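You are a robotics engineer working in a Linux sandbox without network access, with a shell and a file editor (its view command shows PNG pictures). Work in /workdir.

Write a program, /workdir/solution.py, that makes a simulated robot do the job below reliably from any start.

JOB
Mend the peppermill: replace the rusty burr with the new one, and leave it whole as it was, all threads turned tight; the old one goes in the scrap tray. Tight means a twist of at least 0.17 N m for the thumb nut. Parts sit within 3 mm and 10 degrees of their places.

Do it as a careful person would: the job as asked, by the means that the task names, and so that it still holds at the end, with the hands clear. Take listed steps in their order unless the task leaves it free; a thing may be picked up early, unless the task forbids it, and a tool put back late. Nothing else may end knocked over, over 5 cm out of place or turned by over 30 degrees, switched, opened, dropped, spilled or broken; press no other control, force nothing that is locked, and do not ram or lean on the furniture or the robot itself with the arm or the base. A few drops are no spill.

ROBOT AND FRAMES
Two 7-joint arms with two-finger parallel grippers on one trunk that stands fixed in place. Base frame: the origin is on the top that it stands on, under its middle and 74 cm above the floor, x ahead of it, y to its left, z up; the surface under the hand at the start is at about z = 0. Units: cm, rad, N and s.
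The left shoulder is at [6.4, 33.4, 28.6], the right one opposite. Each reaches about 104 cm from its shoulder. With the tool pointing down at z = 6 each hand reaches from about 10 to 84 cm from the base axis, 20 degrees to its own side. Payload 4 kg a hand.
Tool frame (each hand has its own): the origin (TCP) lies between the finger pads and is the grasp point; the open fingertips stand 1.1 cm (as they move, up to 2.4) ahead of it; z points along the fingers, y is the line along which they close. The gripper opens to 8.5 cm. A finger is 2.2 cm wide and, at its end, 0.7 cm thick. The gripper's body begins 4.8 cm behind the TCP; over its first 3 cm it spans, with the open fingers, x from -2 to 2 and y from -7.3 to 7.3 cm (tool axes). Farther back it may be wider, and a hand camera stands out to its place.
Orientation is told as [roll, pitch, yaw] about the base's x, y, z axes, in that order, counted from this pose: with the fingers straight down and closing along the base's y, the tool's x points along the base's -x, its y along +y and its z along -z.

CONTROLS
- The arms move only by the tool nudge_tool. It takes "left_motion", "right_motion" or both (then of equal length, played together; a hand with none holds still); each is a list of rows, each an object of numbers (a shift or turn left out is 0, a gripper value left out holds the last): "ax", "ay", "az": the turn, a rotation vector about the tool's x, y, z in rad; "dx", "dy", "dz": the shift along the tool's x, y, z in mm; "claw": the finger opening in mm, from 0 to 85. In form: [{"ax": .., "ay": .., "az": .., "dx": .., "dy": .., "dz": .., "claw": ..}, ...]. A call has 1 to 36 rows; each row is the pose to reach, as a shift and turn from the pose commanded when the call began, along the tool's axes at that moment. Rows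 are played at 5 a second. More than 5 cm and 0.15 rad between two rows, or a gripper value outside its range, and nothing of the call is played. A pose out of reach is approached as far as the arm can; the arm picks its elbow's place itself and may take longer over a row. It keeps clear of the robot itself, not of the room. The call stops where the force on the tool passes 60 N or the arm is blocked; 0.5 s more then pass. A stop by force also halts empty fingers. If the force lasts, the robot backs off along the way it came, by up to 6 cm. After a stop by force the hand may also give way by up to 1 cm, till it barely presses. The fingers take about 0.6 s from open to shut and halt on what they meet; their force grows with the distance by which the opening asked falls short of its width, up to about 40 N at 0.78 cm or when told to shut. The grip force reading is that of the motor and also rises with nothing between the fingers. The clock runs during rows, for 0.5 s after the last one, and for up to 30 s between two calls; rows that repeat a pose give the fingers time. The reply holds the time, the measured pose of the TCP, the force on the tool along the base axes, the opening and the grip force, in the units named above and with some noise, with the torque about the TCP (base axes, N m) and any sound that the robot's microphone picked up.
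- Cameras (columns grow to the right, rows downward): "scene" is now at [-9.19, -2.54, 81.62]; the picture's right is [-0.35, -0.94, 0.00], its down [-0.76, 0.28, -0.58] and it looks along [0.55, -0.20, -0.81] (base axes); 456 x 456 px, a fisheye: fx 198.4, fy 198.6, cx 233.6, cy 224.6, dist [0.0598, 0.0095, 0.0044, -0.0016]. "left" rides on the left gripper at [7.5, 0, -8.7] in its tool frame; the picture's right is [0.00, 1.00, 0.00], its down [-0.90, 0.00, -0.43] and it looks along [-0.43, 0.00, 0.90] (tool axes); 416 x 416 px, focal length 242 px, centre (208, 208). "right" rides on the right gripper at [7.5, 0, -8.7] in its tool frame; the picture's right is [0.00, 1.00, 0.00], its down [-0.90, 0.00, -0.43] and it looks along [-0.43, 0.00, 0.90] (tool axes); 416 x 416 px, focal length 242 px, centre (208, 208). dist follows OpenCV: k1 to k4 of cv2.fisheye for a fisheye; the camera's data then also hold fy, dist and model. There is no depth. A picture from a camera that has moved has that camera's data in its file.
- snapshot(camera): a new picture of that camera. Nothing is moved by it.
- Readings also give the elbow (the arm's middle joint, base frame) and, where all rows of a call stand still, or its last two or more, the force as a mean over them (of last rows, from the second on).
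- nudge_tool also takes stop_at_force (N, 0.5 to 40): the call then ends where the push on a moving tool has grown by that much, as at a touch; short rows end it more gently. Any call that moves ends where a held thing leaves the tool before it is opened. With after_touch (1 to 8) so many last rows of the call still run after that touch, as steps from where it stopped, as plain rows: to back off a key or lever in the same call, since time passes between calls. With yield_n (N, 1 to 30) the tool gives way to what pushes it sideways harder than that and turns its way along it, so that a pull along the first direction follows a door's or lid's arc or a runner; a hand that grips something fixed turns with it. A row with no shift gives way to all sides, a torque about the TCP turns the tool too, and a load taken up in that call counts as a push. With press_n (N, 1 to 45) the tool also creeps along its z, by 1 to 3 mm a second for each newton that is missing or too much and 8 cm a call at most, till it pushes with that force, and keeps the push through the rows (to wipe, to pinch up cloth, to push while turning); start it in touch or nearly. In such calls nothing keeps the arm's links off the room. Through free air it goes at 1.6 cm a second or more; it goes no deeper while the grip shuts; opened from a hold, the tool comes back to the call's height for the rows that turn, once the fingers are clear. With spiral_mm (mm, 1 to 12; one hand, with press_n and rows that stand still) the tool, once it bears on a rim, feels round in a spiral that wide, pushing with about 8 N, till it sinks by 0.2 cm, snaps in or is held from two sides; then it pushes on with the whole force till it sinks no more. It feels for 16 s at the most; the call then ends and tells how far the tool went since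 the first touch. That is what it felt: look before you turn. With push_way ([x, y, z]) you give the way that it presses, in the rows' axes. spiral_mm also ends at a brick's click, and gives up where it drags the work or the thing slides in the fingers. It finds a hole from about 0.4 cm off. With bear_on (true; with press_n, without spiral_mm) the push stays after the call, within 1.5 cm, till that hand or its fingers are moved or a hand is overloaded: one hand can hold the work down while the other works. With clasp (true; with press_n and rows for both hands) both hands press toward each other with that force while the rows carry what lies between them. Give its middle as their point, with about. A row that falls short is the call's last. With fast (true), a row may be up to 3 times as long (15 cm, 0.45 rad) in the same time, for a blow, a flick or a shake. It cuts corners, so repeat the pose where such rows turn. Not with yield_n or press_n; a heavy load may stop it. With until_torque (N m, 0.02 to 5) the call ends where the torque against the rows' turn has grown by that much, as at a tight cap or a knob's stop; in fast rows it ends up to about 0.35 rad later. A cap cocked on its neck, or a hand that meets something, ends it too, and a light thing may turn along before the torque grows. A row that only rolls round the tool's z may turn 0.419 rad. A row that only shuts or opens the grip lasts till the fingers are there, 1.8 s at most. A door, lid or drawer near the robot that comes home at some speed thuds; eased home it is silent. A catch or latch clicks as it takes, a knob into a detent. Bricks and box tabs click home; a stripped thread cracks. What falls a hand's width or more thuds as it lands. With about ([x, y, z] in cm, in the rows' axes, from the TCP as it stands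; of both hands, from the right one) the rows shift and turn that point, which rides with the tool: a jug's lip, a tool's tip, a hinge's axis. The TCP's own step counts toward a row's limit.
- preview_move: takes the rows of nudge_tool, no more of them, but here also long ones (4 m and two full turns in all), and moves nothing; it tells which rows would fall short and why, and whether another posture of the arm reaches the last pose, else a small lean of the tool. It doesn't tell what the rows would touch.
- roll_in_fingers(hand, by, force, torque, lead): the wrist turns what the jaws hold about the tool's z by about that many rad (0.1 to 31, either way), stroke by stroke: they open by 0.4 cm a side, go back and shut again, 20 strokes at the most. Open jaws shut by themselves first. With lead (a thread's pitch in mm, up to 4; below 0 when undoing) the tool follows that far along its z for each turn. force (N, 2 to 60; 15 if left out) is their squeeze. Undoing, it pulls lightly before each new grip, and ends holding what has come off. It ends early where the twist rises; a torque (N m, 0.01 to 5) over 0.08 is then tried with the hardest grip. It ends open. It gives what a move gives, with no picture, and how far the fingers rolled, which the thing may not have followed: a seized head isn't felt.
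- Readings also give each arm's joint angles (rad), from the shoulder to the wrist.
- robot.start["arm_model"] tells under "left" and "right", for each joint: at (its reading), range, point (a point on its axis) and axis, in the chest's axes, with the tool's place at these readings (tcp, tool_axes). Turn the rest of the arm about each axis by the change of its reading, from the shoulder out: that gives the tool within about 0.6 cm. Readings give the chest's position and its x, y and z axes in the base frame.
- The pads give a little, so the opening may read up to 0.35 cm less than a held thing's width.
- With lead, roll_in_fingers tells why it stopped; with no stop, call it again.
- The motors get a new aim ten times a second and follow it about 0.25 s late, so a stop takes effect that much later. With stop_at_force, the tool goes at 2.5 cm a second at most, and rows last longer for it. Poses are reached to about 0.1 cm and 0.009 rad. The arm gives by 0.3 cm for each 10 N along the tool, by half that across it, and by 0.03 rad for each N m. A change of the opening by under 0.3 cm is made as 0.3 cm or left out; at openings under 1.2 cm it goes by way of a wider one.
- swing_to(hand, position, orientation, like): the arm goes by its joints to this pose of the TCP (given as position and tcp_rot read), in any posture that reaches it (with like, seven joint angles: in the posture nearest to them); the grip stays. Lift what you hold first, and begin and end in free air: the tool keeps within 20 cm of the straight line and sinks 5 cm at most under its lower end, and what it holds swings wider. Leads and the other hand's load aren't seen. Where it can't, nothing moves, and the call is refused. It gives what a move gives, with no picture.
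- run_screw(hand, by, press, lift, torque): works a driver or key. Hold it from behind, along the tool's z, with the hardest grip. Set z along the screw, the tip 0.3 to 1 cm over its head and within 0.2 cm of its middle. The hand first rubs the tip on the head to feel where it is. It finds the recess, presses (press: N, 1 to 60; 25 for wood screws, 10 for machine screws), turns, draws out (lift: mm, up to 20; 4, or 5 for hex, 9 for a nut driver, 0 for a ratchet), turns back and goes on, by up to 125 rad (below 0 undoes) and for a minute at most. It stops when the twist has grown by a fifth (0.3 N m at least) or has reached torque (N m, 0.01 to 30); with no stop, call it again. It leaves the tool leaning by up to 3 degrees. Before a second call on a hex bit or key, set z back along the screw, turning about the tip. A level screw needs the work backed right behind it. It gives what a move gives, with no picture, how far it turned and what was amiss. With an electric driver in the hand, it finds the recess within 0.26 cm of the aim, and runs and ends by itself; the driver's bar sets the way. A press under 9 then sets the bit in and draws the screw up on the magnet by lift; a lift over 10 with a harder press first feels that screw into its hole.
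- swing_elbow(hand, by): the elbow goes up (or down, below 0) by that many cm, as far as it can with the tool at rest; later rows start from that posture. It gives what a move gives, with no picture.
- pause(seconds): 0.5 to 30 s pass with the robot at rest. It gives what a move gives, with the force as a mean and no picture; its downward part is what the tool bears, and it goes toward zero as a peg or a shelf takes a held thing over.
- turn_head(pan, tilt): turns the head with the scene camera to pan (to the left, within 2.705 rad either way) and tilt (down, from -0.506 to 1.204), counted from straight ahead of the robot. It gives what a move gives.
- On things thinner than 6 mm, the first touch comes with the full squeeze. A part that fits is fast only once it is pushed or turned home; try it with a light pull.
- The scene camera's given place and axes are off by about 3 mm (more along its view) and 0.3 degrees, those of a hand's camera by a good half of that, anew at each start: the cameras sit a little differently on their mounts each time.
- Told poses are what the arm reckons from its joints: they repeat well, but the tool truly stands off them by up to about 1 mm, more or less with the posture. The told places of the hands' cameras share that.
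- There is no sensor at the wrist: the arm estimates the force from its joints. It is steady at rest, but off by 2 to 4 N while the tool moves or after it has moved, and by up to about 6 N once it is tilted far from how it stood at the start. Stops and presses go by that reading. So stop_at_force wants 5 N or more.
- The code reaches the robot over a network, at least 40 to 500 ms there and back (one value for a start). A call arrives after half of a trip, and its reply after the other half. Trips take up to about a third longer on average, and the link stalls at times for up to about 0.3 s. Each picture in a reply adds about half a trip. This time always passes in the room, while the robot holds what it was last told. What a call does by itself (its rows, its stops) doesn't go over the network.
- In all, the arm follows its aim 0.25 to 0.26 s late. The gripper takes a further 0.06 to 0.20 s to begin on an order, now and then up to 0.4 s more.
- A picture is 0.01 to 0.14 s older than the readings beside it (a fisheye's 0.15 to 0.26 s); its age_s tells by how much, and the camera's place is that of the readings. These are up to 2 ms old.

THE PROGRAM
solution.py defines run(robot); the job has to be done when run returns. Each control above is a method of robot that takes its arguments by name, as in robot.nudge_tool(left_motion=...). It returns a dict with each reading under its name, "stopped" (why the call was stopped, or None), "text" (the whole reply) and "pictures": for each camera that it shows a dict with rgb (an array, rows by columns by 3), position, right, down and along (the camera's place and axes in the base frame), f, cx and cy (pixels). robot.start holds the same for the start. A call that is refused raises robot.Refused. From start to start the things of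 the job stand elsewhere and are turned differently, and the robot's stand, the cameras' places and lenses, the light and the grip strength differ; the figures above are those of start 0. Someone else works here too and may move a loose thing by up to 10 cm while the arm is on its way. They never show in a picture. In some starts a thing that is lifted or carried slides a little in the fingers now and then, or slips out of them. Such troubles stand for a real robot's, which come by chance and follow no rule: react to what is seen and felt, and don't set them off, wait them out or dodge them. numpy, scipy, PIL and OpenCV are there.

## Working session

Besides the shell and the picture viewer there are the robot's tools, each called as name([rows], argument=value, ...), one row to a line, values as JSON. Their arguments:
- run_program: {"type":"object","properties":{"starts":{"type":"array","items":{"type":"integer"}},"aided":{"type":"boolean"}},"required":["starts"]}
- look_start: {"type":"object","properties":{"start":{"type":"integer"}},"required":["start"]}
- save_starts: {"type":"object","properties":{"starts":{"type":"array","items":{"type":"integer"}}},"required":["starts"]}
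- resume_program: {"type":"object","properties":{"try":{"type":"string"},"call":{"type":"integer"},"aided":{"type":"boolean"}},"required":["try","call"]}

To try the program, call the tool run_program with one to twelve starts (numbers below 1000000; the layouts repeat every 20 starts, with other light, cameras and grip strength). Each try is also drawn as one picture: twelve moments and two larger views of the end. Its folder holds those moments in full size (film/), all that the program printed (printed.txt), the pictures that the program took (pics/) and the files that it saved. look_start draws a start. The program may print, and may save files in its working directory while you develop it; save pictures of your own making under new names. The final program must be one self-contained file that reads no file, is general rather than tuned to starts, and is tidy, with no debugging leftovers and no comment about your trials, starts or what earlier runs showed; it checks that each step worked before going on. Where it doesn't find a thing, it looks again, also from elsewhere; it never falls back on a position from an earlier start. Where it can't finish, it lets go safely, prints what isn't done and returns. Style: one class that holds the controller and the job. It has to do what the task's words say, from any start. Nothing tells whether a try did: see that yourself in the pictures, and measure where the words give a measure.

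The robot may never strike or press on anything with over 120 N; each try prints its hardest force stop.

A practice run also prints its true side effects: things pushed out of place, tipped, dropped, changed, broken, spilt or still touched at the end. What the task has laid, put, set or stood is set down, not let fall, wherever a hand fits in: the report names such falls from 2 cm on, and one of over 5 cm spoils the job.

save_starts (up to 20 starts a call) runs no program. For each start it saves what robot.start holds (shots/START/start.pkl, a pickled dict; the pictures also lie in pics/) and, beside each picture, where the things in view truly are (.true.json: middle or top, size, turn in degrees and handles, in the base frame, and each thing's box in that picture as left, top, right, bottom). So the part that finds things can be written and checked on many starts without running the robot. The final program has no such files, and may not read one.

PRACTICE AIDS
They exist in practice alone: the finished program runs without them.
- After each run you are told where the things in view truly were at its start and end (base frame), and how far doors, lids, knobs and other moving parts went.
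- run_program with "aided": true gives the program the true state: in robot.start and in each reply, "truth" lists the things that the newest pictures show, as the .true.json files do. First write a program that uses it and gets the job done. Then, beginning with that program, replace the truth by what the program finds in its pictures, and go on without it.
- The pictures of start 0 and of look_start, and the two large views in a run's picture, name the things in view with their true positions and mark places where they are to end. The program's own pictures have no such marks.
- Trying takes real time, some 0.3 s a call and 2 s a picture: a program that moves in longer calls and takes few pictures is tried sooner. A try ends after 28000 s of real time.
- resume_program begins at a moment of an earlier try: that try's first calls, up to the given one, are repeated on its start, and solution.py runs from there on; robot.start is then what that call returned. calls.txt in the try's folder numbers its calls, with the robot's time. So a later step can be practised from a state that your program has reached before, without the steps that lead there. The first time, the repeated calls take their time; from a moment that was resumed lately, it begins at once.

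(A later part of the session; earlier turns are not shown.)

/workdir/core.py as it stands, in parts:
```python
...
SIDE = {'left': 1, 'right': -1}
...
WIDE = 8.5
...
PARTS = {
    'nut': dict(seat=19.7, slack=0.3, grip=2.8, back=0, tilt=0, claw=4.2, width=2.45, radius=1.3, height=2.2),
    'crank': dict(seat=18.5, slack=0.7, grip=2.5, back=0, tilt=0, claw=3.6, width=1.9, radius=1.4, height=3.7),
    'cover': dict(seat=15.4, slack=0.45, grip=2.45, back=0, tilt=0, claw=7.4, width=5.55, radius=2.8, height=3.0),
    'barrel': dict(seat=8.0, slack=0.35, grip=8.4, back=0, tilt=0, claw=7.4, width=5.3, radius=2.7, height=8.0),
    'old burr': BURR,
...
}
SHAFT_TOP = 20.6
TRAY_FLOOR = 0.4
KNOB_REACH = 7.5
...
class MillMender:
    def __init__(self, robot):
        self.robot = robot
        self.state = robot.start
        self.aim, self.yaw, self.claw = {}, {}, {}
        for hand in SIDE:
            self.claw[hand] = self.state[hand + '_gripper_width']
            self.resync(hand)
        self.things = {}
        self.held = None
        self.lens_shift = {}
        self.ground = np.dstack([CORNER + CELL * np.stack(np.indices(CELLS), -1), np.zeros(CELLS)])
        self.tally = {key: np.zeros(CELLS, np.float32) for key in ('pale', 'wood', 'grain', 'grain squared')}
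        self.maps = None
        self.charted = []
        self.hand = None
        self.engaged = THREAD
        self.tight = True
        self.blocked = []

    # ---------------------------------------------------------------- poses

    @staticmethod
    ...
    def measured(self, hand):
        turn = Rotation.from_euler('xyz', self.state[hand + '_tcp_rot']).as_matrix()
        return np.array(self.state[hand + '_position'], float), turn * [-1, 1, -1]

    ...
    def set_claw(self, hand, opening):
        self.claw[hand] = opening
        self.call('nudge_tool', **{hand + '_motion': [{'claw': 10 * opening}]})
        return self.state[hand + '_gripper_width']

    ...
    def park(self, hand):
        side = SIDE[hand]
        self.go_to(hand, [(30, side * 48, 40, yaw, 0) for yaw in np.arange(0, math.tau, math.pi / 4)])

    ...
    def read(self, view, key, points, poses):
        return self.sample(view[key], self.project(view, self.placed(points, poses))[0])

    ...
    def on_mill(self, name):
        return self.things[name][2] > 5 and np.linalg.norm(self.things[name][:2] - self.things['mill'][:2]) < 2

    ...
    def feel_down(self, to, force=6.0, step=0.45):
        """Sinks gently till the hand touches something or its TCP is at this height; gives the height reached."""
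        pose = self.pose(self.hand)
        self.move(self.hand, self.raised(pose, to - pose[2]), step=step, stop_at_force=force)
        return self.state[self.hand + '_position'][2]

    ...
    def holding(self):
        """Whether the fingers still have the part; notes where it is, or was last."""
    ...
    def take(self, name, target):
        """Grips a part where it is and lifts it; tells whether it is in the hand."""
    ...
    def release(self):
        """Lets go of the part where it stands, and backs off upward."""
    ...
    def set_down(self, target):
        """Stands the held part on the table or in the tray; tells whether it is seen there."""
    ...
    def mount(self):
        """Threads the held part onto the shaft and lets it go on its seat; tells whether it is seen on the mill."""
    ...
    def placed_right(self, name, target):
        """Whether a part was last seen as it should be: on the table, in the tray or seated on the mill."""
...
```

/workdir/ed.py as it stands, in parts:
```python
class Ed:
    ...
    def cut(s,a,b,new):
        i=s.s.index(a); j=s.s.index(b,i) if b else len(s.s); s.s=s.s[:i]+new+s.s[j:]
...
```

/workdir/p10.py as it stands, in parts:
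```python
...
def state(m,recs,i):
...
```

```bash
cd /workdir && sed -n 800,1200p core.py; cat dev.py ex1.py
```

```text
        part, goals = PARTS[name], []
        yaws = np.arange(0, math.tau, math.pi / 8)
        if target == 'mill':
            seat = np.array([*self.things['mill'][:2], part['seat']])
            ignore = ['mill'] + [n for n in PARTS if n in self.things and self.on_mill(n)]
            home = self.things['mill'][3] - load['turn']
            for turn in [0] if name == 'crank' else yaws:
                pose = self.tool_pose(hand, seat, home + turn, part['tilt'], load['offset'])
                cost = 20.0 * (turn > 0 and name in ('barrel', 'cover'))
                if name == 'nut':
                    cost = 2 * abs(pose[3] - self.bearing(hand, pose) - math.pi - 1)
                hover = self.raised(pose, SHAFT_TOP + 2.5 - part['seat'])
                goals += self.goal(hand, [hover, pose], part['claw'], load, ignore, cost)
        elif target == 'tray':
            tray = self.things['tray']
            for yaw, short in itertools.product(yaws, (0, 1.5)):
                where = [tray[0] - short * math.cos(yaw), tray[1] - short * math.sin(yaw), 0.4]
                pose = self.tool_pose(hand, where, yaw, part['tilt'], load['offset'])
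                goals += self.goal(hand, [self.raised(pose, 5), pose], part['claw'], load, ['tray'], 2 * short)
        else:
            for spot, cost in self.free_spots(hand, name):
                options = []
                for yaw in yaws[::2]:
                    knob = spot + KNOB_REACH * np.array([math.cos(yaw + load['turn']), math.sin(yaw + load['turn'])])
                    if name != 'crank' or self.room_at(knob) > 3.5:
                        pose = self.tool_pose(hand, [*spot, 0], yaw, part['tilt'], load['offset'])
                        options += self.goal(hand, [self.raised(pose, 4), pose], part['claw'] + 0.6, load, [], cost)
                goals += sorted(options, key=lambda goal: goal[1] + abs(goal[0][0][3] - self.yaw[hand]) / 0.9)[:2]
        return goals

    def room_at(self, points, skip=None):
        """How much bare table lies round points."""
        room = self.on_map(1, np.atleast_2d(points))
        known = [solid for name in self.things if name != skip and not (self.held and name == self.held['name'])
                 for solid in self.solids(name)]
        for solid in STAND + self.blocked + known:
            if solid.bottom < 10:
                room = np.minimum(room, self.beside(solid, np.atleast_2d(points)))
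        return room

    def free_spots(self, hand, name):
        """Spots on the bare table, near the mill and out of the way of the burr and the tray, with their costs."""
        points = self.ground[::3, ::3, :2].reshape(-1, 2)
        room = self.room_at(points, name) - PARTS[name]['radius']
        from_mill = np.linalg.norm(points - self.things['mill'][:2], axis=1)
        from_shoulder = np.linalg.norm(points - SHOULDER[:2] * [1, SIDE[hand]], axis=1)
        cost = from_mill / 8 + 1.2 * np.maximum(5.5 - room, 0) + 0.4 * np.maximum(9 - self.on_map(0, points), 0)
        cost += 0.4 * np.maximum(np.abs(from_shoulder - 50) - 14, 0) + 0.3 * np.maximum(from_mill - 28, 0)
        for other in ('new burr', 'tray'):
            keep_off = 21 if name == 'barrel' else 14
            cost += 0.5 * np.maximum(keep_off - np.linalg.norm(points - self.things[other][:2], axis=1), 0)
        cost[(room < 2.2) | (from_shoulder < 27) | (from_shoulder > 70)] = np.inf
        spots = []
        while len(spots) < 16 and np.isfinite(cost.min()):
            best = cost.argmin()
            spots.append((points[best], cost[best]))
            cost[np.linalg.norm(points - points[best], axis=1) < 3.5] = np.inf
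        return spots

    def load_of(self, name, pose):
        """How a part lies in a hand that grips it at a pose."""
        where = self.things[name]
        return dict(name=name, offset=self.axes(pose).T @ (where[:3] - pose[:3]), turn=where[3] - pose[3])

    def lifted(self, name, grip):
        return self.raised(grip, SHAFT_TOP + 2.5 - self.things[name][2] if self.on_mill(name) else 4)

    def plan_fetch(self, name, target):
        """Chooses a hand and a grip that serve both for taking a part and for putting it down."""
        for hand in sorted(SIDE, key=lambda h: h != self.hand):
            goals = self.grip_goals(hand, name)
            if goals and hand != self.hand:
                self.park(self.hand)
                self.hand = hand
                if hand not in self.lens_shift:
                    self.calibrate(list(self.circle(self.things['mill'])))
                    goals = self.grip_goals(hand, name)
            for _ in range(3):
                found = self.find_way(hand, goals, WIDE)
                if not found:
                    break
                way, (_, grip) = found
                load = self.load_of(name, grip)
                lead = [*way, grip, self.lifted(name, grip)]
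                if self.find_way(hand, self.put_goals(hand, load, target), PARTS[name]['width'], load, lead):
                    return way, grip
                goals = [goal for goal in goals if goal[0][1] is not grip]
        return None

    # ---------------------------------------------------------------- taking and putting

    def feel_down(self, to, force=6.0, step=0.45):
        """Sinks gently till the hand touches something or its TCP is at this height; gives the height reached."""
        pose = self.pose(self.hand)
        self.move(self.hand, self.raised(pose, to - pose[2]), step=step, stop_at_force=force)
        return self.state[self.hand + '_position'][2]

    def rise(self, by, step=3.0, **options):
        return self.move(self.hand, self.raised(self.pose(self.hand), by), step=step, **options)

    def holding(self):
        """Whether the fingers still have the part; notes where it is, or was last."""
        if self.held:
            name, (place, frame) = self.held['name'], self.measured(self.hand)
            self.things[name] = np.array([*(place + frame @ self.held['offset']), self.yaw[self.hand] + self.held['turn']])
            if abs(self.state[self.hand + '_gripper_width'] - PARTS[name]['width']) > 0.6:
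                self.log('LOST', name)
                self.held = None
        return self.held is not None

    def take(self, name, target):
        """Grips a part where it is and lifts it; tells whether it is in the hand."""
        part = PARTS[name]
        plan = self.plan_fetch(name, target)
        if not plan:
            raise RuntimeError(f'neither hand finds a way to move the {name}')
        hand, (way, grip) = self.hand, plan
        if self.claw[hand] < WIDE - 0.1:
            self.set_claw(hand, WIDE)
        if not self.follow(hand, way):
            return False
        self.lift_elbow(hand)
        expected = self.things[name].copy()
        if not self.spot(name):
            return False
        mounted = self.on_mill(name)
        grip = self.grip_pose(hand, name, self.things[name], grip[3] + (name == 'crank') * (self.things[name] - expected)[3])
        above = SHAFT_TOP + 3.5 if part['tilt'] and mounted else self.things[name][2] + part['height'] + 3.2
        self.move(hand, self.raised(grip, above - grip[2]), step=1.5, claw=part['claw'])
        if part['tilt']:
            self.feel_down(grip[2] + 0.4, force=9)
            floor = self.feel_down(grip[2] - 0.6, force=5, step=0.12)
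            arrived = abs(floor + 0.2 - grip[2]) < 0.45
            self.rise(floor + 0.2 - self.pose(hand)[2])
        else:
            arrived = self.feel_down(grip[2], force=9) < grip[2] + 0.25
        if arrived:
            if name == 'nut' and mounted:
                self.unscrew()
            else:
                # The fingers reach past the cover; they must not close on the barrel under it.
                self.set_claw(hand, part['width'] - 0.1 if name == 'cover' and mounted else 0)
            self.held = self.load_of(name, np.array([*self.measured(hand)[0], *self.pose(hand)[3:]]))
            self.held['offset'][1] = 0
            if name == 'nut':
                self.held['offset'][2] = part['grip']
        if not self.holding():
            self.set_claw(hand, part['claw'] + 0.8)
            self.rise(above + 3 - self.pose(hand)[2])
            return False
        self.rise(SHAFT_TOP + 2.5 - self.things[name][2] if mounted else 4, step=1.0)
        if self.claw[hand]:
            self.set_claw(hand, 0)
        return self.holding()

    def check_load(self, view):
        """Notes how far the held part has slid up or down in the fingers."""
        name = self.held['name']
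        pose, score = self.refine([view], LOOKS[name], self.things[name], [[0, 0, 0.8, 0]])
        slid = pose[2] - self.things[name][2]
        self.log('  slid', name, round(slid, 2), round(score, 2))
        if score > 0.2 and abs(slid) > 0.15:
            self.held['offset'] += self.aim[self.hand][1].T @ [0, 0, slid]
            self.holding()

    def bring(self, target):
        """Carries the held part to hang over its target; tells whether it hangs there."""
        for _ in range(5):
            goals = self.put_goals(self.hand, self.held, target)
            found = self.find_way(self.hand, goals, self.state[self.hand + '_gripper_width'], self.held)
            if not found:
                return False
            arrived = self.follow(self.hand, found[0])
            if not self.holding():
                return False
            if arrived:
                self.lift_elbow(self.hand)
                view = self.look(self.hand)
                if self.held:
                    self.check_load(view)
                    if target == 'table' or self.track(target, view):
                        return True
                    self.look_about(target)
                if not self.holding():
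                    return False
        return False

    def release(self):
        """Lets go of the part where it stands, and backs off upward."""
        name, self.held = self.held['name'], None
        part = PARTS[name]
        self.set_claw(self.hand, part['claw'])
        top = max(self.things[name][2] + part['height'], SHAFT_TOP if self.on_mill(name) else 0)
        self.rise(top + 3.5 - self.pose(self.hand)[2], step=1.5)
        self.rise(3, claw=WIDE)

    def set_down(self, target):
        """Stands the held part on the table or in the tray; tells whether it is seen there."""
        name = self.held['name']
        for _ in range(3):
            if not self.bring(target):
                return False
            start = self.pose(self.hand)[2]
            rest = start - self.things[name][2] + (TRAY_FLOOR if target == 'tray' else 0)
            self.rise(rest + 2.5 - start)
            height = self.feel_down(rest - 1.0, step=0.3)
            if not self.holding():
                return False
            if height < rest + 0.8:
                self.release()
                return self.spot(name)
            self.blocked.append(Solid(*self.things[name][:2], 3, 0, self.things[name][2]))
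            self.rise(start - height)
        return False

    def mount(self):
        """Threads the held part onto the shaft and lets it go on its seat; tells whether it is seen on the mill."""
        name, hand = self.held['name'], self.hand
        if not self.bring('mill'):
            return False
        mill, pose = self.things['mill'], self.pose(hand)
        seat = np.array([*mill[:2], PARTS[name]['seat']])
        swing = math.remainder(mill[3] - self.things[name][3], math.tau) if name == 'crank' else 0
        pose = self.tool_pose(hand, seat, pose[3] + swing, pose[4], self.held['offset'])
        rest = pose[2] + (PITCH * THREAD / math.tau if name == 'nut' else 0)
        self.move(hand, self.raised(pose, SHAFT_TOP + 1.0 - seat[2]), step=1.0)
        height = self.feel_down(rest - 0.6, force=5)
        for _ in range(3):
            if height < rest + (0.2 if name == 'nut' else 0.3) or not self.holding():
                break
            way = self.aim[hand][1].T @ [0, 0, -1]
            self.call('nudge_tool', **{hand + '_motion': [{}] * 2}, press_n=6, spiral_mm=4, push_way=way.tolist())
            self.resync(hand)
            height = self.feel_down(rest - 0.6, force=5)
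        self.log('MOUNT', name, round(height - rest, 2))
        if not self.holding():
            return False
        if name == 'nut':
            self.tight = self.tighten()
        self.release()
        return self.spot(name)

    def roll(self, to, pitch=0.0):
        """Rolls the upright hand to a yaw, rising or sinking with a thread; gives the angle turned."""
        pose = self.pose(self.hand)
        turn = to - pose[3]
        steps = np.linspace(0, -turn, 2 + int(abs(turn) / 0.4))[1:]
        rows = [dict(az=float(step), dz=float(10 * pitch * step / math.tau)) for step in steps]
        reply = self.call('nudge_tool', **{self.hand + '_motion': rows})
        end = pose + [0, 0, pitch * turn / math.tau, turn, 0]
        self.aim[self.hand], self.yaw[self.hand] = (end[:3], self.axes(end)), to
        if reply['stopped']:
            self.resync(self.hand)
        return self.yaw[self.hand] - pose[3]

    def stroke(self, way, length, grip):
        """Turns the thumb nut with a fresh grip: off if way is 1, on if it is -1."""
        end = self.bearing(self.hand, self.pose(self.hand)) + math.pi + way * STROKE / 2
        self.set_claw(self.hand, PARTS['nut']['width'] + 1.1)
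        self.roll(end - way * min(length, STROKE))
        self.set_claw(self.hand, grip)
        self.engaged -= self.roll(end, PITCH)

    def unscrew(self):
        """Turns the thumb nut off until a light pull lifts it."""
        self.tight = False
        for _ in range(16):
            if self.engaged > -0.3:
                self.stroke(1, STROKE, 0)
                continue
            self.set_claw(self.hand, 0)
            rest = self.pose(self.hand)
            if self.rise(0.8, step=0.2, stop_at_force=12):
                self.engaged = -1.0
                return
            self.move(self.hand, rest)
            self.engaged = 0.0
        raise RuntimeError('the thumb nut does not come off')

    def tighten(self):
        """Runs the thumb nut down lightly, then turns it tight and tries it once more."""
        nut = PARTS['nut']
        self.engaged = -self.roll(self.yaw[self.hand] - 2.0, PITCH)
        self.set_claw(self.hand, nut['width'] + 1.1)
        height = nut['seat'] + nut['grip'] + PITCH * (THREAD - self.engaged) / math.tau
        self.move(self.hand, [*self.things['mill'][:2], height + 0.1, self.yaw[self.hand], 0])
        while self.engaged < THREAD - 2.5:
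            self.stroke(-1, THREAD - 1.5 - self.engaged, nut['width'] - 0.35)
        self.set_claw(self.hand, nut['width'] + 1.1)
        self.roll(self.yaw[self.hand] + STROKE * 0.75)
        self.engaged, tight = THREAD, 0
        for _ in range(7):
            reply = self.call('roll_in_fingers', hand=self.hand, by=1.0 if tight else 10.0, force=20.0,
                              lead=10 * PITCH, torque=0.33)
            self.resync(self.hand)
            tight += bool(reply['stopped']) or bool(tight)
            if tight == 2:
                return True
        return False

    # ---------------------------------------------------------------- the job

    def placed_right(self, name, target):
        """Whether a part was last seen as it should be: on the table, in the tray or seated on the mill."""
        if name not in self.things or self.held and self.held['name'] == name:
            return False
        where = self.things[name]
        if target != 'mill':
            return not self.on_mill(name) and self.in_tray(where) == (target == 'tray')
        askew = name == 'crank' and abs(math.remainder(where[3] - self.things['mill'][3], math.tau)) > 0.12
        return self.on_mill(name) and where[2] < PARTS[name]['seat'] + 0.1 and not askew and (name != 'nut' or self.tight)

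    def transfer(self, name, target):
        """Brings a part to the table, the tray or the mill, and finds it again whenever it gets away."""
        self.log('TRANSFER', name, target)
        for _ in range(7):
            if self.placed_right(name, target):
                return
            if self.take(name, target) and (self.mount() if target == 'mill' else self.set_down(target)):
                continue
            if self.held:
                raise RuntimeError(f'there is no way to bring the {name} to the {target}')
            self.search(name)
        raise RuntimeError(f'the {name} does not get to the {target}')

    def mend(self):
        self.find_things()
        for name in ('nut', 'crank', 'cover', 'barrel'):
            self.transfer(name, 'table')
        self.transfer('old burr', 'tray')
        for name in ('new burr', 'barrel', 'cover', 'crank', 'nut'):
            self.transfer(name, 'mill')
        if not (self.spot('crank') and self.placed_right('crank', 'mill')):
            for name, target in (('nut', 'table'), ('crank', 'mill'), ('nut', 'mill')):
                self.transfer(name, target)

    def let_go(self):
        """Sets down what is still in the hand, and takes the hand away."""
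        if self.holding() and not self.set_down('table') and self.holding():
            self.feel_down(PARTS[self.held['name']]['grip'] - 1)
            self.holding() and self.release()
        if self.hand:
            self.set_claw(self.hand, WIDE)
            self.park(self.hand)

    def log(self, *words):
        pass


import json, time
TRUE = {'nut': 'thumb nut', 'crank': 'mill crank', 'cover': 'domed cover', 'barrel': 'mill barrel', 'old burr': 'rusty burr',
        'new burr': 'new burr', 'mill': 'pepper mill base', 'tray': 'scrap tray'}


class Dev(MillMender):
    def __init__(self, robot):
        self.record = []
        self.file = open('log.txt', 'w')
        self.known = {}
        self.tag = 'start'
        if 'left_position' not in robot.start:
            robot.start = dict(robot.pause(seconds=0.5), pictures={})
        self.note(robot.start)
        super().__init__(robot)

    def note(self, reply):
        T = reply.get('truth') or []
        T = T if isinstance(T, list) else T.get('things', [])
        self.now = T
        for t in T:
            o = self.known.get(t['name'])
            mine = getattr(self, 'busy', None)
            if o and hasattr(self, 'state') and t['name'] in TRUE.values() and t['name'] != TRUE.get(mine) and np.linalg.norm(np.subtract(o['centre'], t['centre'])) > 0.8:
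                self.log('SHIFTED', t['name'], o['centre'], '->', t['centre'], o['yaw'], t['yaw'], 'tilt', t.get('tilt'))
            self.known[t['name']] = t

    def log(self, *words):
        print('%6.1f' % self.state['t'], *words, file=self.file, flush=True)

    def call(self, control, **a):
        rep = super().call(control, **a)
        self.note(rep)
        h = a.get('hand') or ('left' if 'left_motion' in a else 'right')
        if control != 'turn_head':
            extra = [ln for ln in rep['text'].split('\n') if not ln.startswith(('left_', 'right_', 't:', 'chest', 'head pan', 'stopped')) and 'joints allow' not in ln]
            o = {k: v for k, v in a.items() if not k.endswith('motion') and k != 'hand'}
            self.log('  .', control[:5], h[0], o or '', rep[h + '_position'], rep[h + '_tcp_rot'], 'F', rep[h + '_ft_force'], 'w', rep[h + '_gripper_width'],
                     'q', np.round(rep[h + '_joint angles'], 1).tolist(), 'e', np.round(rep[h + '_elbow']).tolist(), (rep['stopped'] or '').replace('stopped in row','').replace('the force on the tool changed by as much as was asked','TOUCH').split('; the comm')[0][:110], *[e[:150] for e in extra], self.inhand())
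        return rep

    def look(self, camera):
        rep = self.robot.snapshot(camera=camera)
        self.note(rep)
        return self.digest(camera, rep['pictures'][camera])

    def digest(self, camera, picture):
        h = camera if camera in SIDE else 'right'
        self.record.append(dict(camera=camera, tag=self.tag, picture=picture, truth=self.now, t=self.state['t'], held=self.held and dict(self.held), hand=self.hand,
                                tcp=self.measured(h), width=self.state[h + '_gripper_width'], things={k: np.array(v) for k, v in self.things.items()}))
        return super().digest(camera, picture)

    def true(self, name):
        t = self.known.get(TRUE[name])
        if name == 'mill' and not t:
            t = self.known.get('mill crank')
            yaw = math.radians(t['yaw'])
            return np.array([t['centre'][0] - 3.72 * math.cos(yaw), t['centre'][1] - 3.72 * math.sin(yaw), 0, yaw])
        if name == 'tray' and not t:
            t = self.known.get('mill scrap')
            return np.array([*t['top'][:2], 0, math.radians(t['yaw'])])
        if not t:
            return None
        yaw = math.radians(t['yaw'])
        p = np.array([*t['centre'][:2], t['foot_top_z'][0], yaw])
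        if name == 'crank':
            r = 3.72 + 0.032 * t['tilt']
            p[:2] -= r * np.array([math.cos(yaw), math.sin(yaw)])
            p[2] += 0.14 * t['tilt']
        return p

    def save(self):
        import pickle
        pickle.dump(self.record, open('rec.pkl', 'wb'))

    def inhand(self):
        if not getattr(self, 'held', None):
            return ''
        t = [t for t in self.now if t['name'] == TRUE[self.held['name']]]
        if not t:
            return '[?]'
        p, R = self.measured(self.hand)
        return '[in hand %s tilt %s]' % (np.round(R.T @ (self.true(self.held['name'])[:3] - p) - self.held['offset'], 2).tolist(), t[0]['tilt'])


class Aided(Dev):
    def find_mill(self):
        self.things['mill'] = mill = self.true('mill')
        for n in ('nut', 'crank', 'cover', 'barrel', 'old burr'):
            self.things[n] = np.array([*mill[:2], PARTS[n]['seat'], mill[3]])
        self.hand = hand = 'left' if mill[1] > 10 else 'right'
        self.park('left' if hand == 'right' else 'right')
        self.tag = 'mill'
        for k in (0, 1, 2, 3):
            p = np.array([*mill[:2], 31.5, 0, 0])
            p[3] = self.bearing(hand, p) + math.pi / 4 * (1 + 2 * k)
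            if self.go_to(hand, [p]):
                self.look(hand)

    def find_loose(self):
        for n in ('new burr', 'tray'):
            self.things[n] = self.true(n)

    def spot(self, name):
        self.tag = 'spot ' + name
        self.look(self.hand)
        before = self.things[name].copy()
        self.things[name] = self.true(name)
        self.things['mill'] = self.true('mill')
        t = self.known[TRUE[name]]
        if self.on_mill(name) and name == 'crank' and abs(self.things[name][2] - 18.5) < 0.4:
            self.things[name][2] = 18.5
        self.log('SPOT', name, np.round(self.things[name], 2), 'was', np.round(before, 2), 'tilt', t['tilt'], 'mill', np.round(self.things['mill'], 2))
        return True

    def search(self, name):
        self.tag = 'search ' + name
        if self.pose(self.hand)[2] < 20:
            self.rise(20 - self.pose(self.hand)[2])
        self.set_claw(self.hand, WIDE)
        self.call('pause', seconds=1)
        self.look('scene')
        self.spot(name)
        if self.known[TRUE[name]]['tilt'] > 20:
            raise RuntimeError('toppled ' + name)

    def gripped(self, name):
        if 'burr' in name or name == 'crank':
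            self.tag = 'gripped ' + name
            self.look(self.hand)

    def lifted_hook(self, name):
        pass

    def released(self, name):
        if 'burr' in name:
            self.tag = 'released ' + name
            self.look(self.hand)

    def tightened(self):
        self.tag = 'tight'
        self.look(self.hand)
        self.log('TIGHT', self.known['thumb nut']['yaw'], self.known['thumb nut']['centre'])

    def tighten(self):
        self.tag = 'touch'
        self.look(self.hand)
        self.log('TIGHT from', self.known['thumb nut']['yaw'], self.known['thumb nut']['centre'])
        return super().tighten()

    def transfer(self, name, target):
        self.busy = name
        super().transfer(name, target)

    def target_in_place(self, target):
        name = self.held['name']
        self.tag = 'over %s %s' % (target, name)
        self.look(self.hand)
        self.log('OVER', target, self.inhand())
        p, R = self.measured(self.hand)
        self.held['offset'] = R.T @ (self.true(name)[:3] - p)
        if target != 'table':
            before, self.things[target] = self.things[target], self.true(target)
            if np.linalg.norm((before - self.things[target])[:2]) > 0.5:
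                self.log('MOVED', target, before, self.things[target])
                return False
        return True


def run(robot):
    m = Aided(robot)
    t0 = time.time()
    try:
        m.mend()
        print('done')
    except RuntimeError as e:
        print('FAILED', e)
    finally:
        m.save()
        print('real', round(time.time() - t0))
```

```bash
cd /workdir && cat ed.py && cat p12.py && cat p9.py && cat p10.py && cat ds.py && cat p7.py
```

```text
class Ed:
    def __init__(s,f): s.f=f; s.s=open(f).read()
    def rep(s,a,b):
        assert s.s.count(a)==1,(s.s.count(a),a); s.s=s.s.replace(a,b)
    def cut(s,a,b,new):
        i=s.s.index(a); j=s.s.index(b,i) if b else len(s.s); s.s=s.s[:i]+new+s.s[j:]
    def save(s): open(s.f,'w').write(s.s)
from p9 import *
import core
# whole find_things on recorded views
for run in ALL+runs('016_start1*')+runs('016_start[59]'):
    recs=load(run); m=make(); m.held=None; m.chart=lambda *a:None
    S=[r for r in recs if r['tag']=='start' and r['camera']!='scene']; C=[r for r in recs if r['tag']=='mill']
    if not C: continue
    V=[see(m,r) for r in S]; W=[see(m,r) for r in C]
    m.digest=lambda h,p:V[0 if h=='left' else 1]; m.survey=lambda s:V[2:]; m.circle=lambda p:iter(W); m.park=lambda h:None
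    t0=time.time(); m.log=lambda *a:print('   ',*a[:1],*a[1:]) if a[0]!='CAL' and (a[3+1]>0.2 or a[1]=='mill') else 0
    try: m.find_things()
    except RuntimeError as e: print(run,e); continue
    n=len(S)+len(C)+1
    print(run,m.hand==C[0]['camera'],*[np.round([*(m.things[k]-true(recs[:n],k))[:2],math.degrees(math.remainder((m.things[k]-true(recs[:n],k))[3],w))],1) for k,w in(('mill',math.tau),('tray',math.pi/2),('new burr',1e-9))],'%.1fs'%(time.time()-t0))
from p7 import *
from p8 import crop
def setup(run):
    recs=load(run); m=make(); m.chart=lambda *a:None
    R=[r for r in recs if r['tag']=='mill']; t=true(recs[:12],'mill'); V=[see(m,r) for r in R]
    m.things['mill']=t.copy(); m.hand=R[0]['camera']
    for n in ('nut','crank','cover','barrel'): m.things[n]=np.array([*t[:2],PARTS[n]['seat'],t[3]])
    m.calibrate(V)
    return m,recs,m.things['mill']-t
from p9 import *
from collections import defaultdict
S=defaultdict(list); rng=np.random.default_rng(0)
XY=lambda r:[[r,0,0,0],[0,r,0,0]]
def state(m,recs,i):
    on=[]
    for n in PARTS:
        t=true(recs[:i+1],n)
        if t is None: t=np.array([*m.things['mill'][:2],8.7,0]) if n=='old burr' else None
        if t is None: continue
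        m.things[n]=t
        h=recs[i]['held']
        if m.on_mill(n) and not (h and h['name']==n) and t[2]<PARTS[n]['seat']+0.8: on.append(n)
    if 'barrel' in on: on=[n for n in on if 'burr' not in n]
    return on
if __name__=='__main__':
  for run in ALL[:-1]:
    m,recs,off=setup(run); off[2:]=0
    for i,r in enumerate(recs):
        w=r['tag'].split(); 
        if w[0] not in('spot','over','gripped','released'): continue
        n=' '.join(w[2:] if w[0]=='over' else w[1:]); t=tr(r,n); v=see(m,r); R=r['tcp'][1]; fw=np.array([-R[0,0],-R[1,0],0]); fw/=np.linalg.norm(fw); lat=np.array([-fw[1],fw[0],0])
        tm=true(recs[:i+1],'mill'); m.things['mill']=tm; on=state(m,recs,i)
        if t is None: continue
        def rec(key,q,t,s): e=(q-t-off)[:3]; S[key].append([e@fw,e@lat,e[2],math.degrees(q[3]-t[3]),s])
        jit=np.array([*rng.uniform(-.2,.2,2),0,0])
        if w[0]=='spot' and t[2]<5:
            t[2]=0.4 if n=='old burr' else 0
            q,s=m.refine([v],LOOKS[n],t+jit,XY(0.7)+([[0,0,0,0.1]] if n=='crank' else [])); rec('table '+n,q,t,s)
        if w[0] in('spot','released') and t[2]>5 or w[0]=='over' and w[1]=='mill' or w[0]=='gripped' and t[2]>5:
            sc=[m.placed(l,t) for l,_ in LOOKS[n]] if r['held'] else []
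            q,s=m.refine([v],m.mill_lumps(on),tm+jit,XY(0.7)+[[0,0,0,0.04]],sc); rec('mill '+w[0]+' '+n,q,tm,s)
        if w[0]=='over':
            if n=='crank': t[2]=r['tcp'][0][2]-2.5+0*t[2]
            g=t+off+[0,0,rng.uniform(-.3,.3),0]
            q,s=m.refine([v],LOOKS[n],g,[[0,0,0.7,0]]); rec('hand1 '+n,q,t,s)
            sight=g[:3]+[0,0,PARTS[n]['height']/2]-v['position']; sight/=np.linalg.norm(sight)
            q,s=m.refine([v],LOOKS[n],q,[[*0.6*sight,0],[*0.08*fw,0],[*0.15*lat,0]]); rec('hand3 '+n,q,t,s)
  for k in sorted(S):
    a=np.array(S[k]); print('%-24s %2d mean %s sd %s max %s score %.2f..%.2f'%(k,len(a),np.round(a[:,:4].mean(0),2),np.round(a[:,:4].std(0),2),np.round(np.abs(a[:,:3]).max(0),2),a[:,4].min(),a[:,4].max()))
from off import *
import glob,os
def runs(pat='0[12][0-9]_start*'):
    return [os.path.basename(os.path.dirname(f)) for f in sorted(glob.glob(f'runs/{pat}/rec.pkl'))]
def tr(r,name):
    """true pose in this very record, or None"""
    if not any(t['name']==TRUE[name] for t in r['truth']): return None
    return true([r],name)
def lathe(profile,n=24):
    a=np.arange(n)*math.tau/n
    return np.array([(r*math.cos(t),r*math.sin(t),z) for r,z in profile for t in a])
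def box(x0,x1,h,z0,z1): return np.array([(x,y,z) for x in (x0,x1) for y in (-h,h) for z in (z0,z1)],float)
def put(l,p):
    c,s=math.cos(p[3]),math.sin(p[3]); return l@np.array([[c,s,0],[-s,c,0],[0,0,1]])+p[:3]
from ds import *
import time
np.set_printoptions(suppress=True,linewidth=200)
ALL=runs('022_*')+runs('019_start2*')+runs('016_start[07]')
def see(m,r):
    h=r['camera'] if r['camera'] in SIDE else 'right'
    m.state=dict(m.state); p,R=r['tcp']; m.state[h+'_position']=p; m.state[h+'_tcp_rot']=Rotation.from_matrix(R*[-1,1,-1]).as_euler('xyz'); m.state[h+'_gripper_width']=r['width']
    return m.digest(r['camera'],r['picture'])
def show(c,t): return ' '.join('%.2f%s'%(s,'*' if np.linalg.norm((p-t)[:2])<1.5 else '(%.0f,%.0f)'%tuple(p[:2])) for s,p in c[:4])
if __name__=='__main__':
  for run in ALL+runs('016_start1*')+runs('016_start[59]'):
    recs=load(run); m=make(); m.held=True
    V=[see(m,r) for r in recs if r['tag']=='start']; V2=[see(m,r) for r in recs if r['tag']=='mill']
    if not V2: continue
    n=len(V)+len(V2)
    t0=time.time(); L=[(core_lathe((2.8,3),(2.8,17),(1.2,21)),'brass'),(core_lathe((6,1.9)),'plinth')] if 0 else None
    import core
    L=[(core.lathe((2.8,3),(2.8,17),(1.7,18)),'brass'),(FLANGE[0],None),(core.lathe((6.4,1.9)),'plinth')]
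    c=m.hunt(V,L,(40,0,0),60,step=0.8); print(run,'mill',show(c,true(recs[:n],'mill')),'%.1fs'%(time.time()-t0))
    H=[v for v in V+V2 if v['camera']!='scene']
    for name,step in (('tray',0.8),('new burr',0.4)):
        t0=time.time(); c=m.hunt(H,LOOKS[name],(40,0,0),60,step=step); t=true(recs[:n],name); s=show(c,t); E=[]
        for sc,p in c[:4]:
            S=[v for v in H if len(m.probes(v,LOOKS[name],p)[0])>(40 if name=='tray' else 20)]
            if not S: E.append((0,p)); continue
            q,es=m.refine(S,LOOKS[name],p,np.diag([3,3,0,0.8])[[0,1,3]] if name=='tray' else np.diag([.7,.7,0,0])[:2]); E.append((es,q))
        print('      ',name,s,'|',show(E,t),'%.1fs'%(time.time()-t0))
```

```bash
cd /workdir && cat > e1.py <<'EOF'
from ed import Ed
e=Ed('core.py')
e.cut("    def transfer(self, name, target):", None, '''    def transfer(self, name, target):
        """Brings a part to the table, the tray or the mill, and finds it again whenever it gets away."""
        self.log('TRANSFER', name, target)
        for _ in range(8):
            if self.placed_right(name, target):
                break
            if self.take(name, target) and (self.mount() if target == 'mill' else self.set_down(target)):
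                continue
            if self.held:
                raise RuntimeError(f'there is no way to bring the {name} to the {target}')
            self.search(name)
        if not self.placed_right(name, target):
            raise RuntimeError(f'the {name} does not get to the {target}')

    def work_off(self):
        while self.steps:
            self.transfer(*self.steps[0])
            self.steps.pop(0)

    def mend(self):
        self.find_things()
        self.work_off()
        if not (self.spot('crank') and self.placed_right('crank', 'mill')):
            self.steps = [('nut', 'table'), ('crank', 'mill'), ('nut', 'mill')]
            self.work_off()

    def let_go(self):
        """Sets down what is still in the hand, and takes the hand away."""
        if self.holding() and not self.set_down('table') and self.holding():
            self.feel_down(PARTS[self.held['name']]['grip'] - 1)
            if self.holding():
                self.release()
        if self.hand:
            self.set_claw(self.hand, WIDE)
            self.park(self.hand)

    def run(self):
        for work in (self.mend, self.let_go):
            try:
                work()
            except (RuntimeError, self.robot.Refused) as trouble:
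                print(f'Stopped: {trouble}.')
        if self.steps:
            print('Not done:', ', '.join(f'{name} to the {target}' for name, target in self.steps))
        else:
            print('The mill has its new burr and is tight again; the rusty burr is in the scrap tray.')

    def log(self, *words):
        pass
''')
e.rep("""SHAFT_TOP = 20.6
""","""STEPS = ([(name, 'table') for name in ('nut', 'crank', 'cover', 'barrel')] + [('old burr', 'tray')]
         + [(name, 'mill') for name in ('new burr', 'barrel', 'cover', 'crank', 'nut')])
SHAFT_TOP = 20.6
""")
e.rep("""        self.blocked = []

""","""        self.blocked = []
        self.steps = list(STEPS)

""")
e.save()
EOF
python3 e1.py
cat > dev.py <<'EOF'


import json, time, traceback
TRUE = {'nut': 'thumb nut', 'crank': 'mill crank', 'cover': 'domed cover', 'barrel': 'mill barrel', 'old burr': 'rusty burr',
        'new burr': 'new burr', 'mill': 'pepper mill base', 'tray': 'scrap tray'}


class Dev(MillMender):
    def __init__(self, robot):
        self.record = []
        self.file = open('log.txt', 'w')
        self.known = {}
        self.tag = 'start'
        if 'left_position' not in robot.start:
            robot.start = dict(robot.pause(seconds=0.5), pictures={})
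        self.truth(robot.start)
        super().__init__(robot)

    def truth(self, reply):
        T = reply.get('truth') or []
        T = T if isinstance(T, list) else T.get('things', [])
        self.now = T
        for t in T:
            o = self.known.get(t['name'])
            mine = getattr(self, 'busy', None)
            if o and hasattr(self, 'state') and t['name'] in TRUE.values() and t['name'] != TRUE.get(mine) and np.linalg.norm(np.subtract(o['centre'], t['centre'])) > 0.8:
                self.log('SHIFTED', t['name'], o['centre'], '->', t['centre'], o['yaw'], t['yaw'], 'tilt', t.get('tilt'))
            self.known[t['name']] = t

    def log(self, *words):
        print('%6.1f' % self.state['t'], *words, file=self.file, flush=True)

    def call(self, control, **a):
        rep = super().call(control, **a)
        self.truth(rep)
        h = a.get('hand') or ('left' if 'left_motion' in a else 'right' if 'right_motion' in a else self.hand or 'right')
        if control != 'turn_head':
            extra = [ln for ln in rep['text'].split('\n') if not ln.startswith(('left_', 'right_', 't:', 'chest', 'head pan', 'stopped')) and 'joints allow' not in ln]
            o = {k: v for k, v in a.items() if not k.endswith('motion') and k != 'hand'}
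            self.log('  .', control[:5], h[0], o or '', rep[h + '_position'], rep[h + '_tcp_rot'], 'F', rep[h + '_ft_force'], 'w', rep[h + '_gripper_width'],
                     'q', np.round(rep[h + '_joint angles'], 1).tolist(), 'e', np.round(rep[h + '_elbow']).tolist(), (rep['stopped'] or '').replace('stopped in row','').replace('the force on the tool changed by as much as was asked','TOUCH').split('; the comm')[0][:110], *[e[:150] for e in extra], self.inhand())
        return rep

    def look(self, camera):
        self.holding()
        rep = self.robot.snapshot(camera=camera)
        self.truth(rep)
        return self.digest(camera, rep['pictures'][camera])

    def digest(self, camera, picture):
        h = camera if camera in SIDE else 'right'
        self.log('PIC', len(self.record), self.tag)
        self.record.append(dict(camera=camera, tag=self.tag, picture=picture, truth=self.now, t=self.state['t'], held=self.held and dict(self.held), hand=self.hand,
                                tcp=self.measured(h), width=self.state[h + '_gripper_width'], things={k: np.array(v) for k, v in self.things.items()},
                                lens=dict(self.lens_shift), state={k: v for k, v in self.state.items() if k not in ('pictures', 'truth')}))
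        return super().digest(camera, picture)

    def true(self, name):
        t = self.known.get(TRUE[name])
        if name == 'mill' and not t:
            t = self.known.get('mill crank')
            if not t:
                return None
            yaw = math.radians(t['yaw'])
            return np.array([t['centre'][0] - 3.72 * math.cos(yaw), t['centre'][1] - 3.72 * math.sin(yaw), 0, yaw])
        if name == 'tray' and not t:
            t = self.known.get('mill scrap')
            return t and np.array([*t['top'][:2], 0, math.radians(t['yaw'])])
        if not t:
            return None
        yaw = math.radians(t['yaw'])
        p = np.array([*t['centre'][:2], t['foot_top_z'][0], yaw])
        if name == 'crank':
            r = 3.72 + 0.032 * t['tilt']
            p[:2] -= r * np.array([math.cos(yaw), math.sin(yaw)])
            p[2] += 0.14 * t['tilt']
        return p

    def error(self, name):
        t = self.true(name)
        if t is None or name not in self.things:
            return np.round(self.things.get(name, 0), 2)
        e = self.things[name] - t
        e[3] = math.degrees(math.remainder(e[3], math.pi / 2 if name == 'tray' else math.tau)) * (name in ('crank', 'mill', 'tray'))
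        return '%s err %s tilt %s' % (np.round(self.things[name], 2), np.round(e, 2), self.known.get(TRUE[name], {}).get('tilt'))

    def save(self):
        import pickle
        pickle.dump(self.record, open('rec.pkl', 'wb'))

    def inhand(self):
        if not getattr(self, 'held', None):
            return ''
        t = [t for t in self.now if t['name'] == TRUE[self.held['name']]]
        if not t:
            return '[?]'
        p, R = self.measured(self.hand)
        return '[in hand %s tilt %s]' % (np.round(R.T @ (self.true(self.held['name'])[:3] - p) - self.held['offset'], 2).tolist(), t[0]['tilt'])

    def find_things(self):
        super().find_things()
        for n in ('mill', 'tray', 'new burr'):
            self.log('FOUND', n, self.error(n))

    def calibrate(self, views):
        super().calibrate(views)

    def circle(self, place):
        if self.tag == 'start':
            self.tag = 'mill'
        return super().circle(place)

    def spot(self, name):
        self.tag = 'spot ' + name
        ok = super().spot(name)
        self.log('SPOT', name, ok, self.error(name), '| mill', self.error('mill') if self.on_mill(name) else '')
        return ok

    def search(self, name):
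        self.tag = 'search ' + name
        self.log('SEARCH', name)
        self.events.append('search ' + name)
        super().search(name)
        self.log('SEARCHED', name, self.error(name))

    def bring(self, target):
        self.tag = 'over %s %s' % (target, self.held['name'])
        ok = super().bring(target)
        self.log('OVER', target, ok, self.inhand(), self.error(target) if target != 'table' else '')
        return ok

    def transfer(self, name, target):
        self.busy = name
        super().transfer(name, target)

    events = []


def run(robot):
    np.set_printoptions(suppress=True, linewidth=200)
    m = Dev(robot)
    t0 = time.time()
    try:
        m.run()
    except Exception:
        print(traceback.format_exc()[-900:])
    finally:
        m.save()
        print('real', round(time.time() - t0), 'cpu', round(time.process_time()), m.events)
EOF
cat > build.sh <<'EOF'
cat core.py dev.py > solution.py && python3 -c "import ast;ast.parse(open('solution.py').read())" && python3 -m pyflakes solution.py 2>/dev/null
EOF
sh build.sh; cat off.py; timeout 500 python3 p12.py 2>&1 | grep -v '^    ' | tail -30
```

```text
import pickle, numpy as np, cv2, sys, math
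from PIL import Image
from core import *
class Stub:
    Refused=Exception
    def __init__(s,start): s.start=start
    def preview_move(s,**k): return {'text':'ok'}
def load(run):
    return pickle.load(open(f'runs/{run}/rec.pkl','rb'))
def make(run=None):
    st=pickle.load(open('shots/0/start.pkl','rb'))
    m=MillMender(Stub(st)); return m
TRUE = {'nut': 'thumb nut', 'crank': 'mill crank', 'cover': 'domed cover', 'barrel': 'mill barrel', 'old burr': 'rusty burr',
        'new burr': 'new burr', 'mill': 'pepper mill base', 'tray': 'scrap tray'}
def true(recs,name):
    known={}
    for r in recs:
        for t in r['truth']: known[t['name']]=t
    t=known.get(TRUE[name])
    if name=='mill' and not t:
        t=known.get('mill crank'); yaw=math.radians(t['yaw']); return np.array([t['centre'][0]-3.72*math.cos(yaw),t['centre'][1]-3.72*math.sin(yaw),0,yaw])
    if name=='tray' and not t:
        t=known.get('mill scrap'); return np.array([*t['top'][:2],0,math.radians(t['yaw'])])
    if not t: return None
    yaw=math.radians(t['yaw']); p=np.array([*t['centre'][:2],t['foot_top_z'][0],yaw])
    if name=='crank':
        p[:2]-=(3.72+0.032*t['tilt'])*np.array([math.cos(yaw),math.sin(yaw)]); p[2]+=0.14*t['tilt']
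    return p
def draw(m):
    D,B=m.table_maps(); im=np.zeros(D.shape+(3,),np.uint8)
    im[B>0]=(70,110,50); im[B>4]=(90,160,70); im[D==0]=(250,220,40)
    for s in STAND+[s for n in m.things for s in m.solids(n)]:
        im[np.abs(m.beside(s,m.ground))<0.25]=255
    return im[::-1,::-1].copy()
def sheet(T,cols,out='v/a.png'):
    T=list(T)
    while len(T)%cols: T.append(T[0]*0)
    Image.fromarray(np.vstack([np.hstack(T[i:i+cols]) for i in range(0,len(T),cols)])).save(out)
if __name__=='__main__':
    T=[]
    for run in sys.argv[1:]:
        recs=load(run); m=make()
        for r in recs: m.digest(r['camera'],r['picture'])
        for n in ('mill','tray','new burr'): m.things[n]=true(recs,n)
        T.append(draw(m))
    sheet(T,4)
022_start102 True [-0.1  0.1  0.2] [-0.2  0.2  0.2] [-0.2  0.2  0. ] 16.1s
022_start103 True [-0.2 -0.2 -0.1] [-0.4 -0.2  0.1] [-0.2 -0.3  0. ] 16.9s
022_start104 True [0.2 0.1 0.2] [1.  0.2 0.2] [ 0.5  0.1 -0. ] 16.0s
022_start106 True [-0.2 -0.  -0.1] [ 0.3  0.1 -0.3] [-0.1  0.1 -0. ] 16.5s
022_start110 True [-0.1  0.  -0. ] [-0.1  0.1  0. ] [-0.   0.1 -0. ] 18.1s
022_start111 True [ 0.1 -0.  -0.1] [ 0.  -0.2 -0.8] [ 0.2 -0.1  0. ] 16.5s
022_start117 True [-0.1 -0.   0. ] [-0.2 -0.2  0.2] [-0.   0.1  0. ] 15.8s
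022_start118 True [ 0.  -0.2 -0.4] [ 0.  -0.2 -0.2] [ 0.1 -0.1 -0. ] 15.7s
019_start21 True [-0.  -0.1 -0. ] [-0.2  0.   0.3] [-0.  0. -0.] 16.1s
019_start25 True [-0.1  0.   0.1] [0.3 0.2 0.2] [-0.1  0.  -0. ] 15.9s
019_start29 True [-0.   0.1  0. ] [-0.2  0.1 -0.4] [-0.   0.1  0. ] 16.9s
016_start0 True [-0.1 -0.  -0.3] [ 0.4 -0.   0.2] [-0.1 -0.1  0. ] 15.5s
016_start7 True [-0.  -0.2  0.1] [ 0.  -0.4 -0.2] [-0.1 -0.1 -0. ] 15.0s
016_start1 True [-0.   0.1 -0.3] [0.  0.1 0.2] [ 0.2 -0.   0. ] 15.6s
016_start13 True [-0.   0.  -0.1] [-0.2  0.2  0.3] [-0.1  0.  -0. ] 15.8s
016_start17 True [-0.   0.1 -0. ] [-0.1  0.1 -0.7] [0.  0.1 0. ] 16.6s
016_start18 True [0.1 0.1 0.1] [0.2 0.1 0.3] [0.2 0.1 0. ] 16.2s
016_start5 True [ 0.1 -0.1  0.2] [ 0.5  0.  -0.2] [ 0.1 -0.1 -0. ] 15.8s
016_start9 True [-0.   0.  -0.2] [-0.1  0.1 -0.9] [-0.  -0.1  0. ] 16.5s
```

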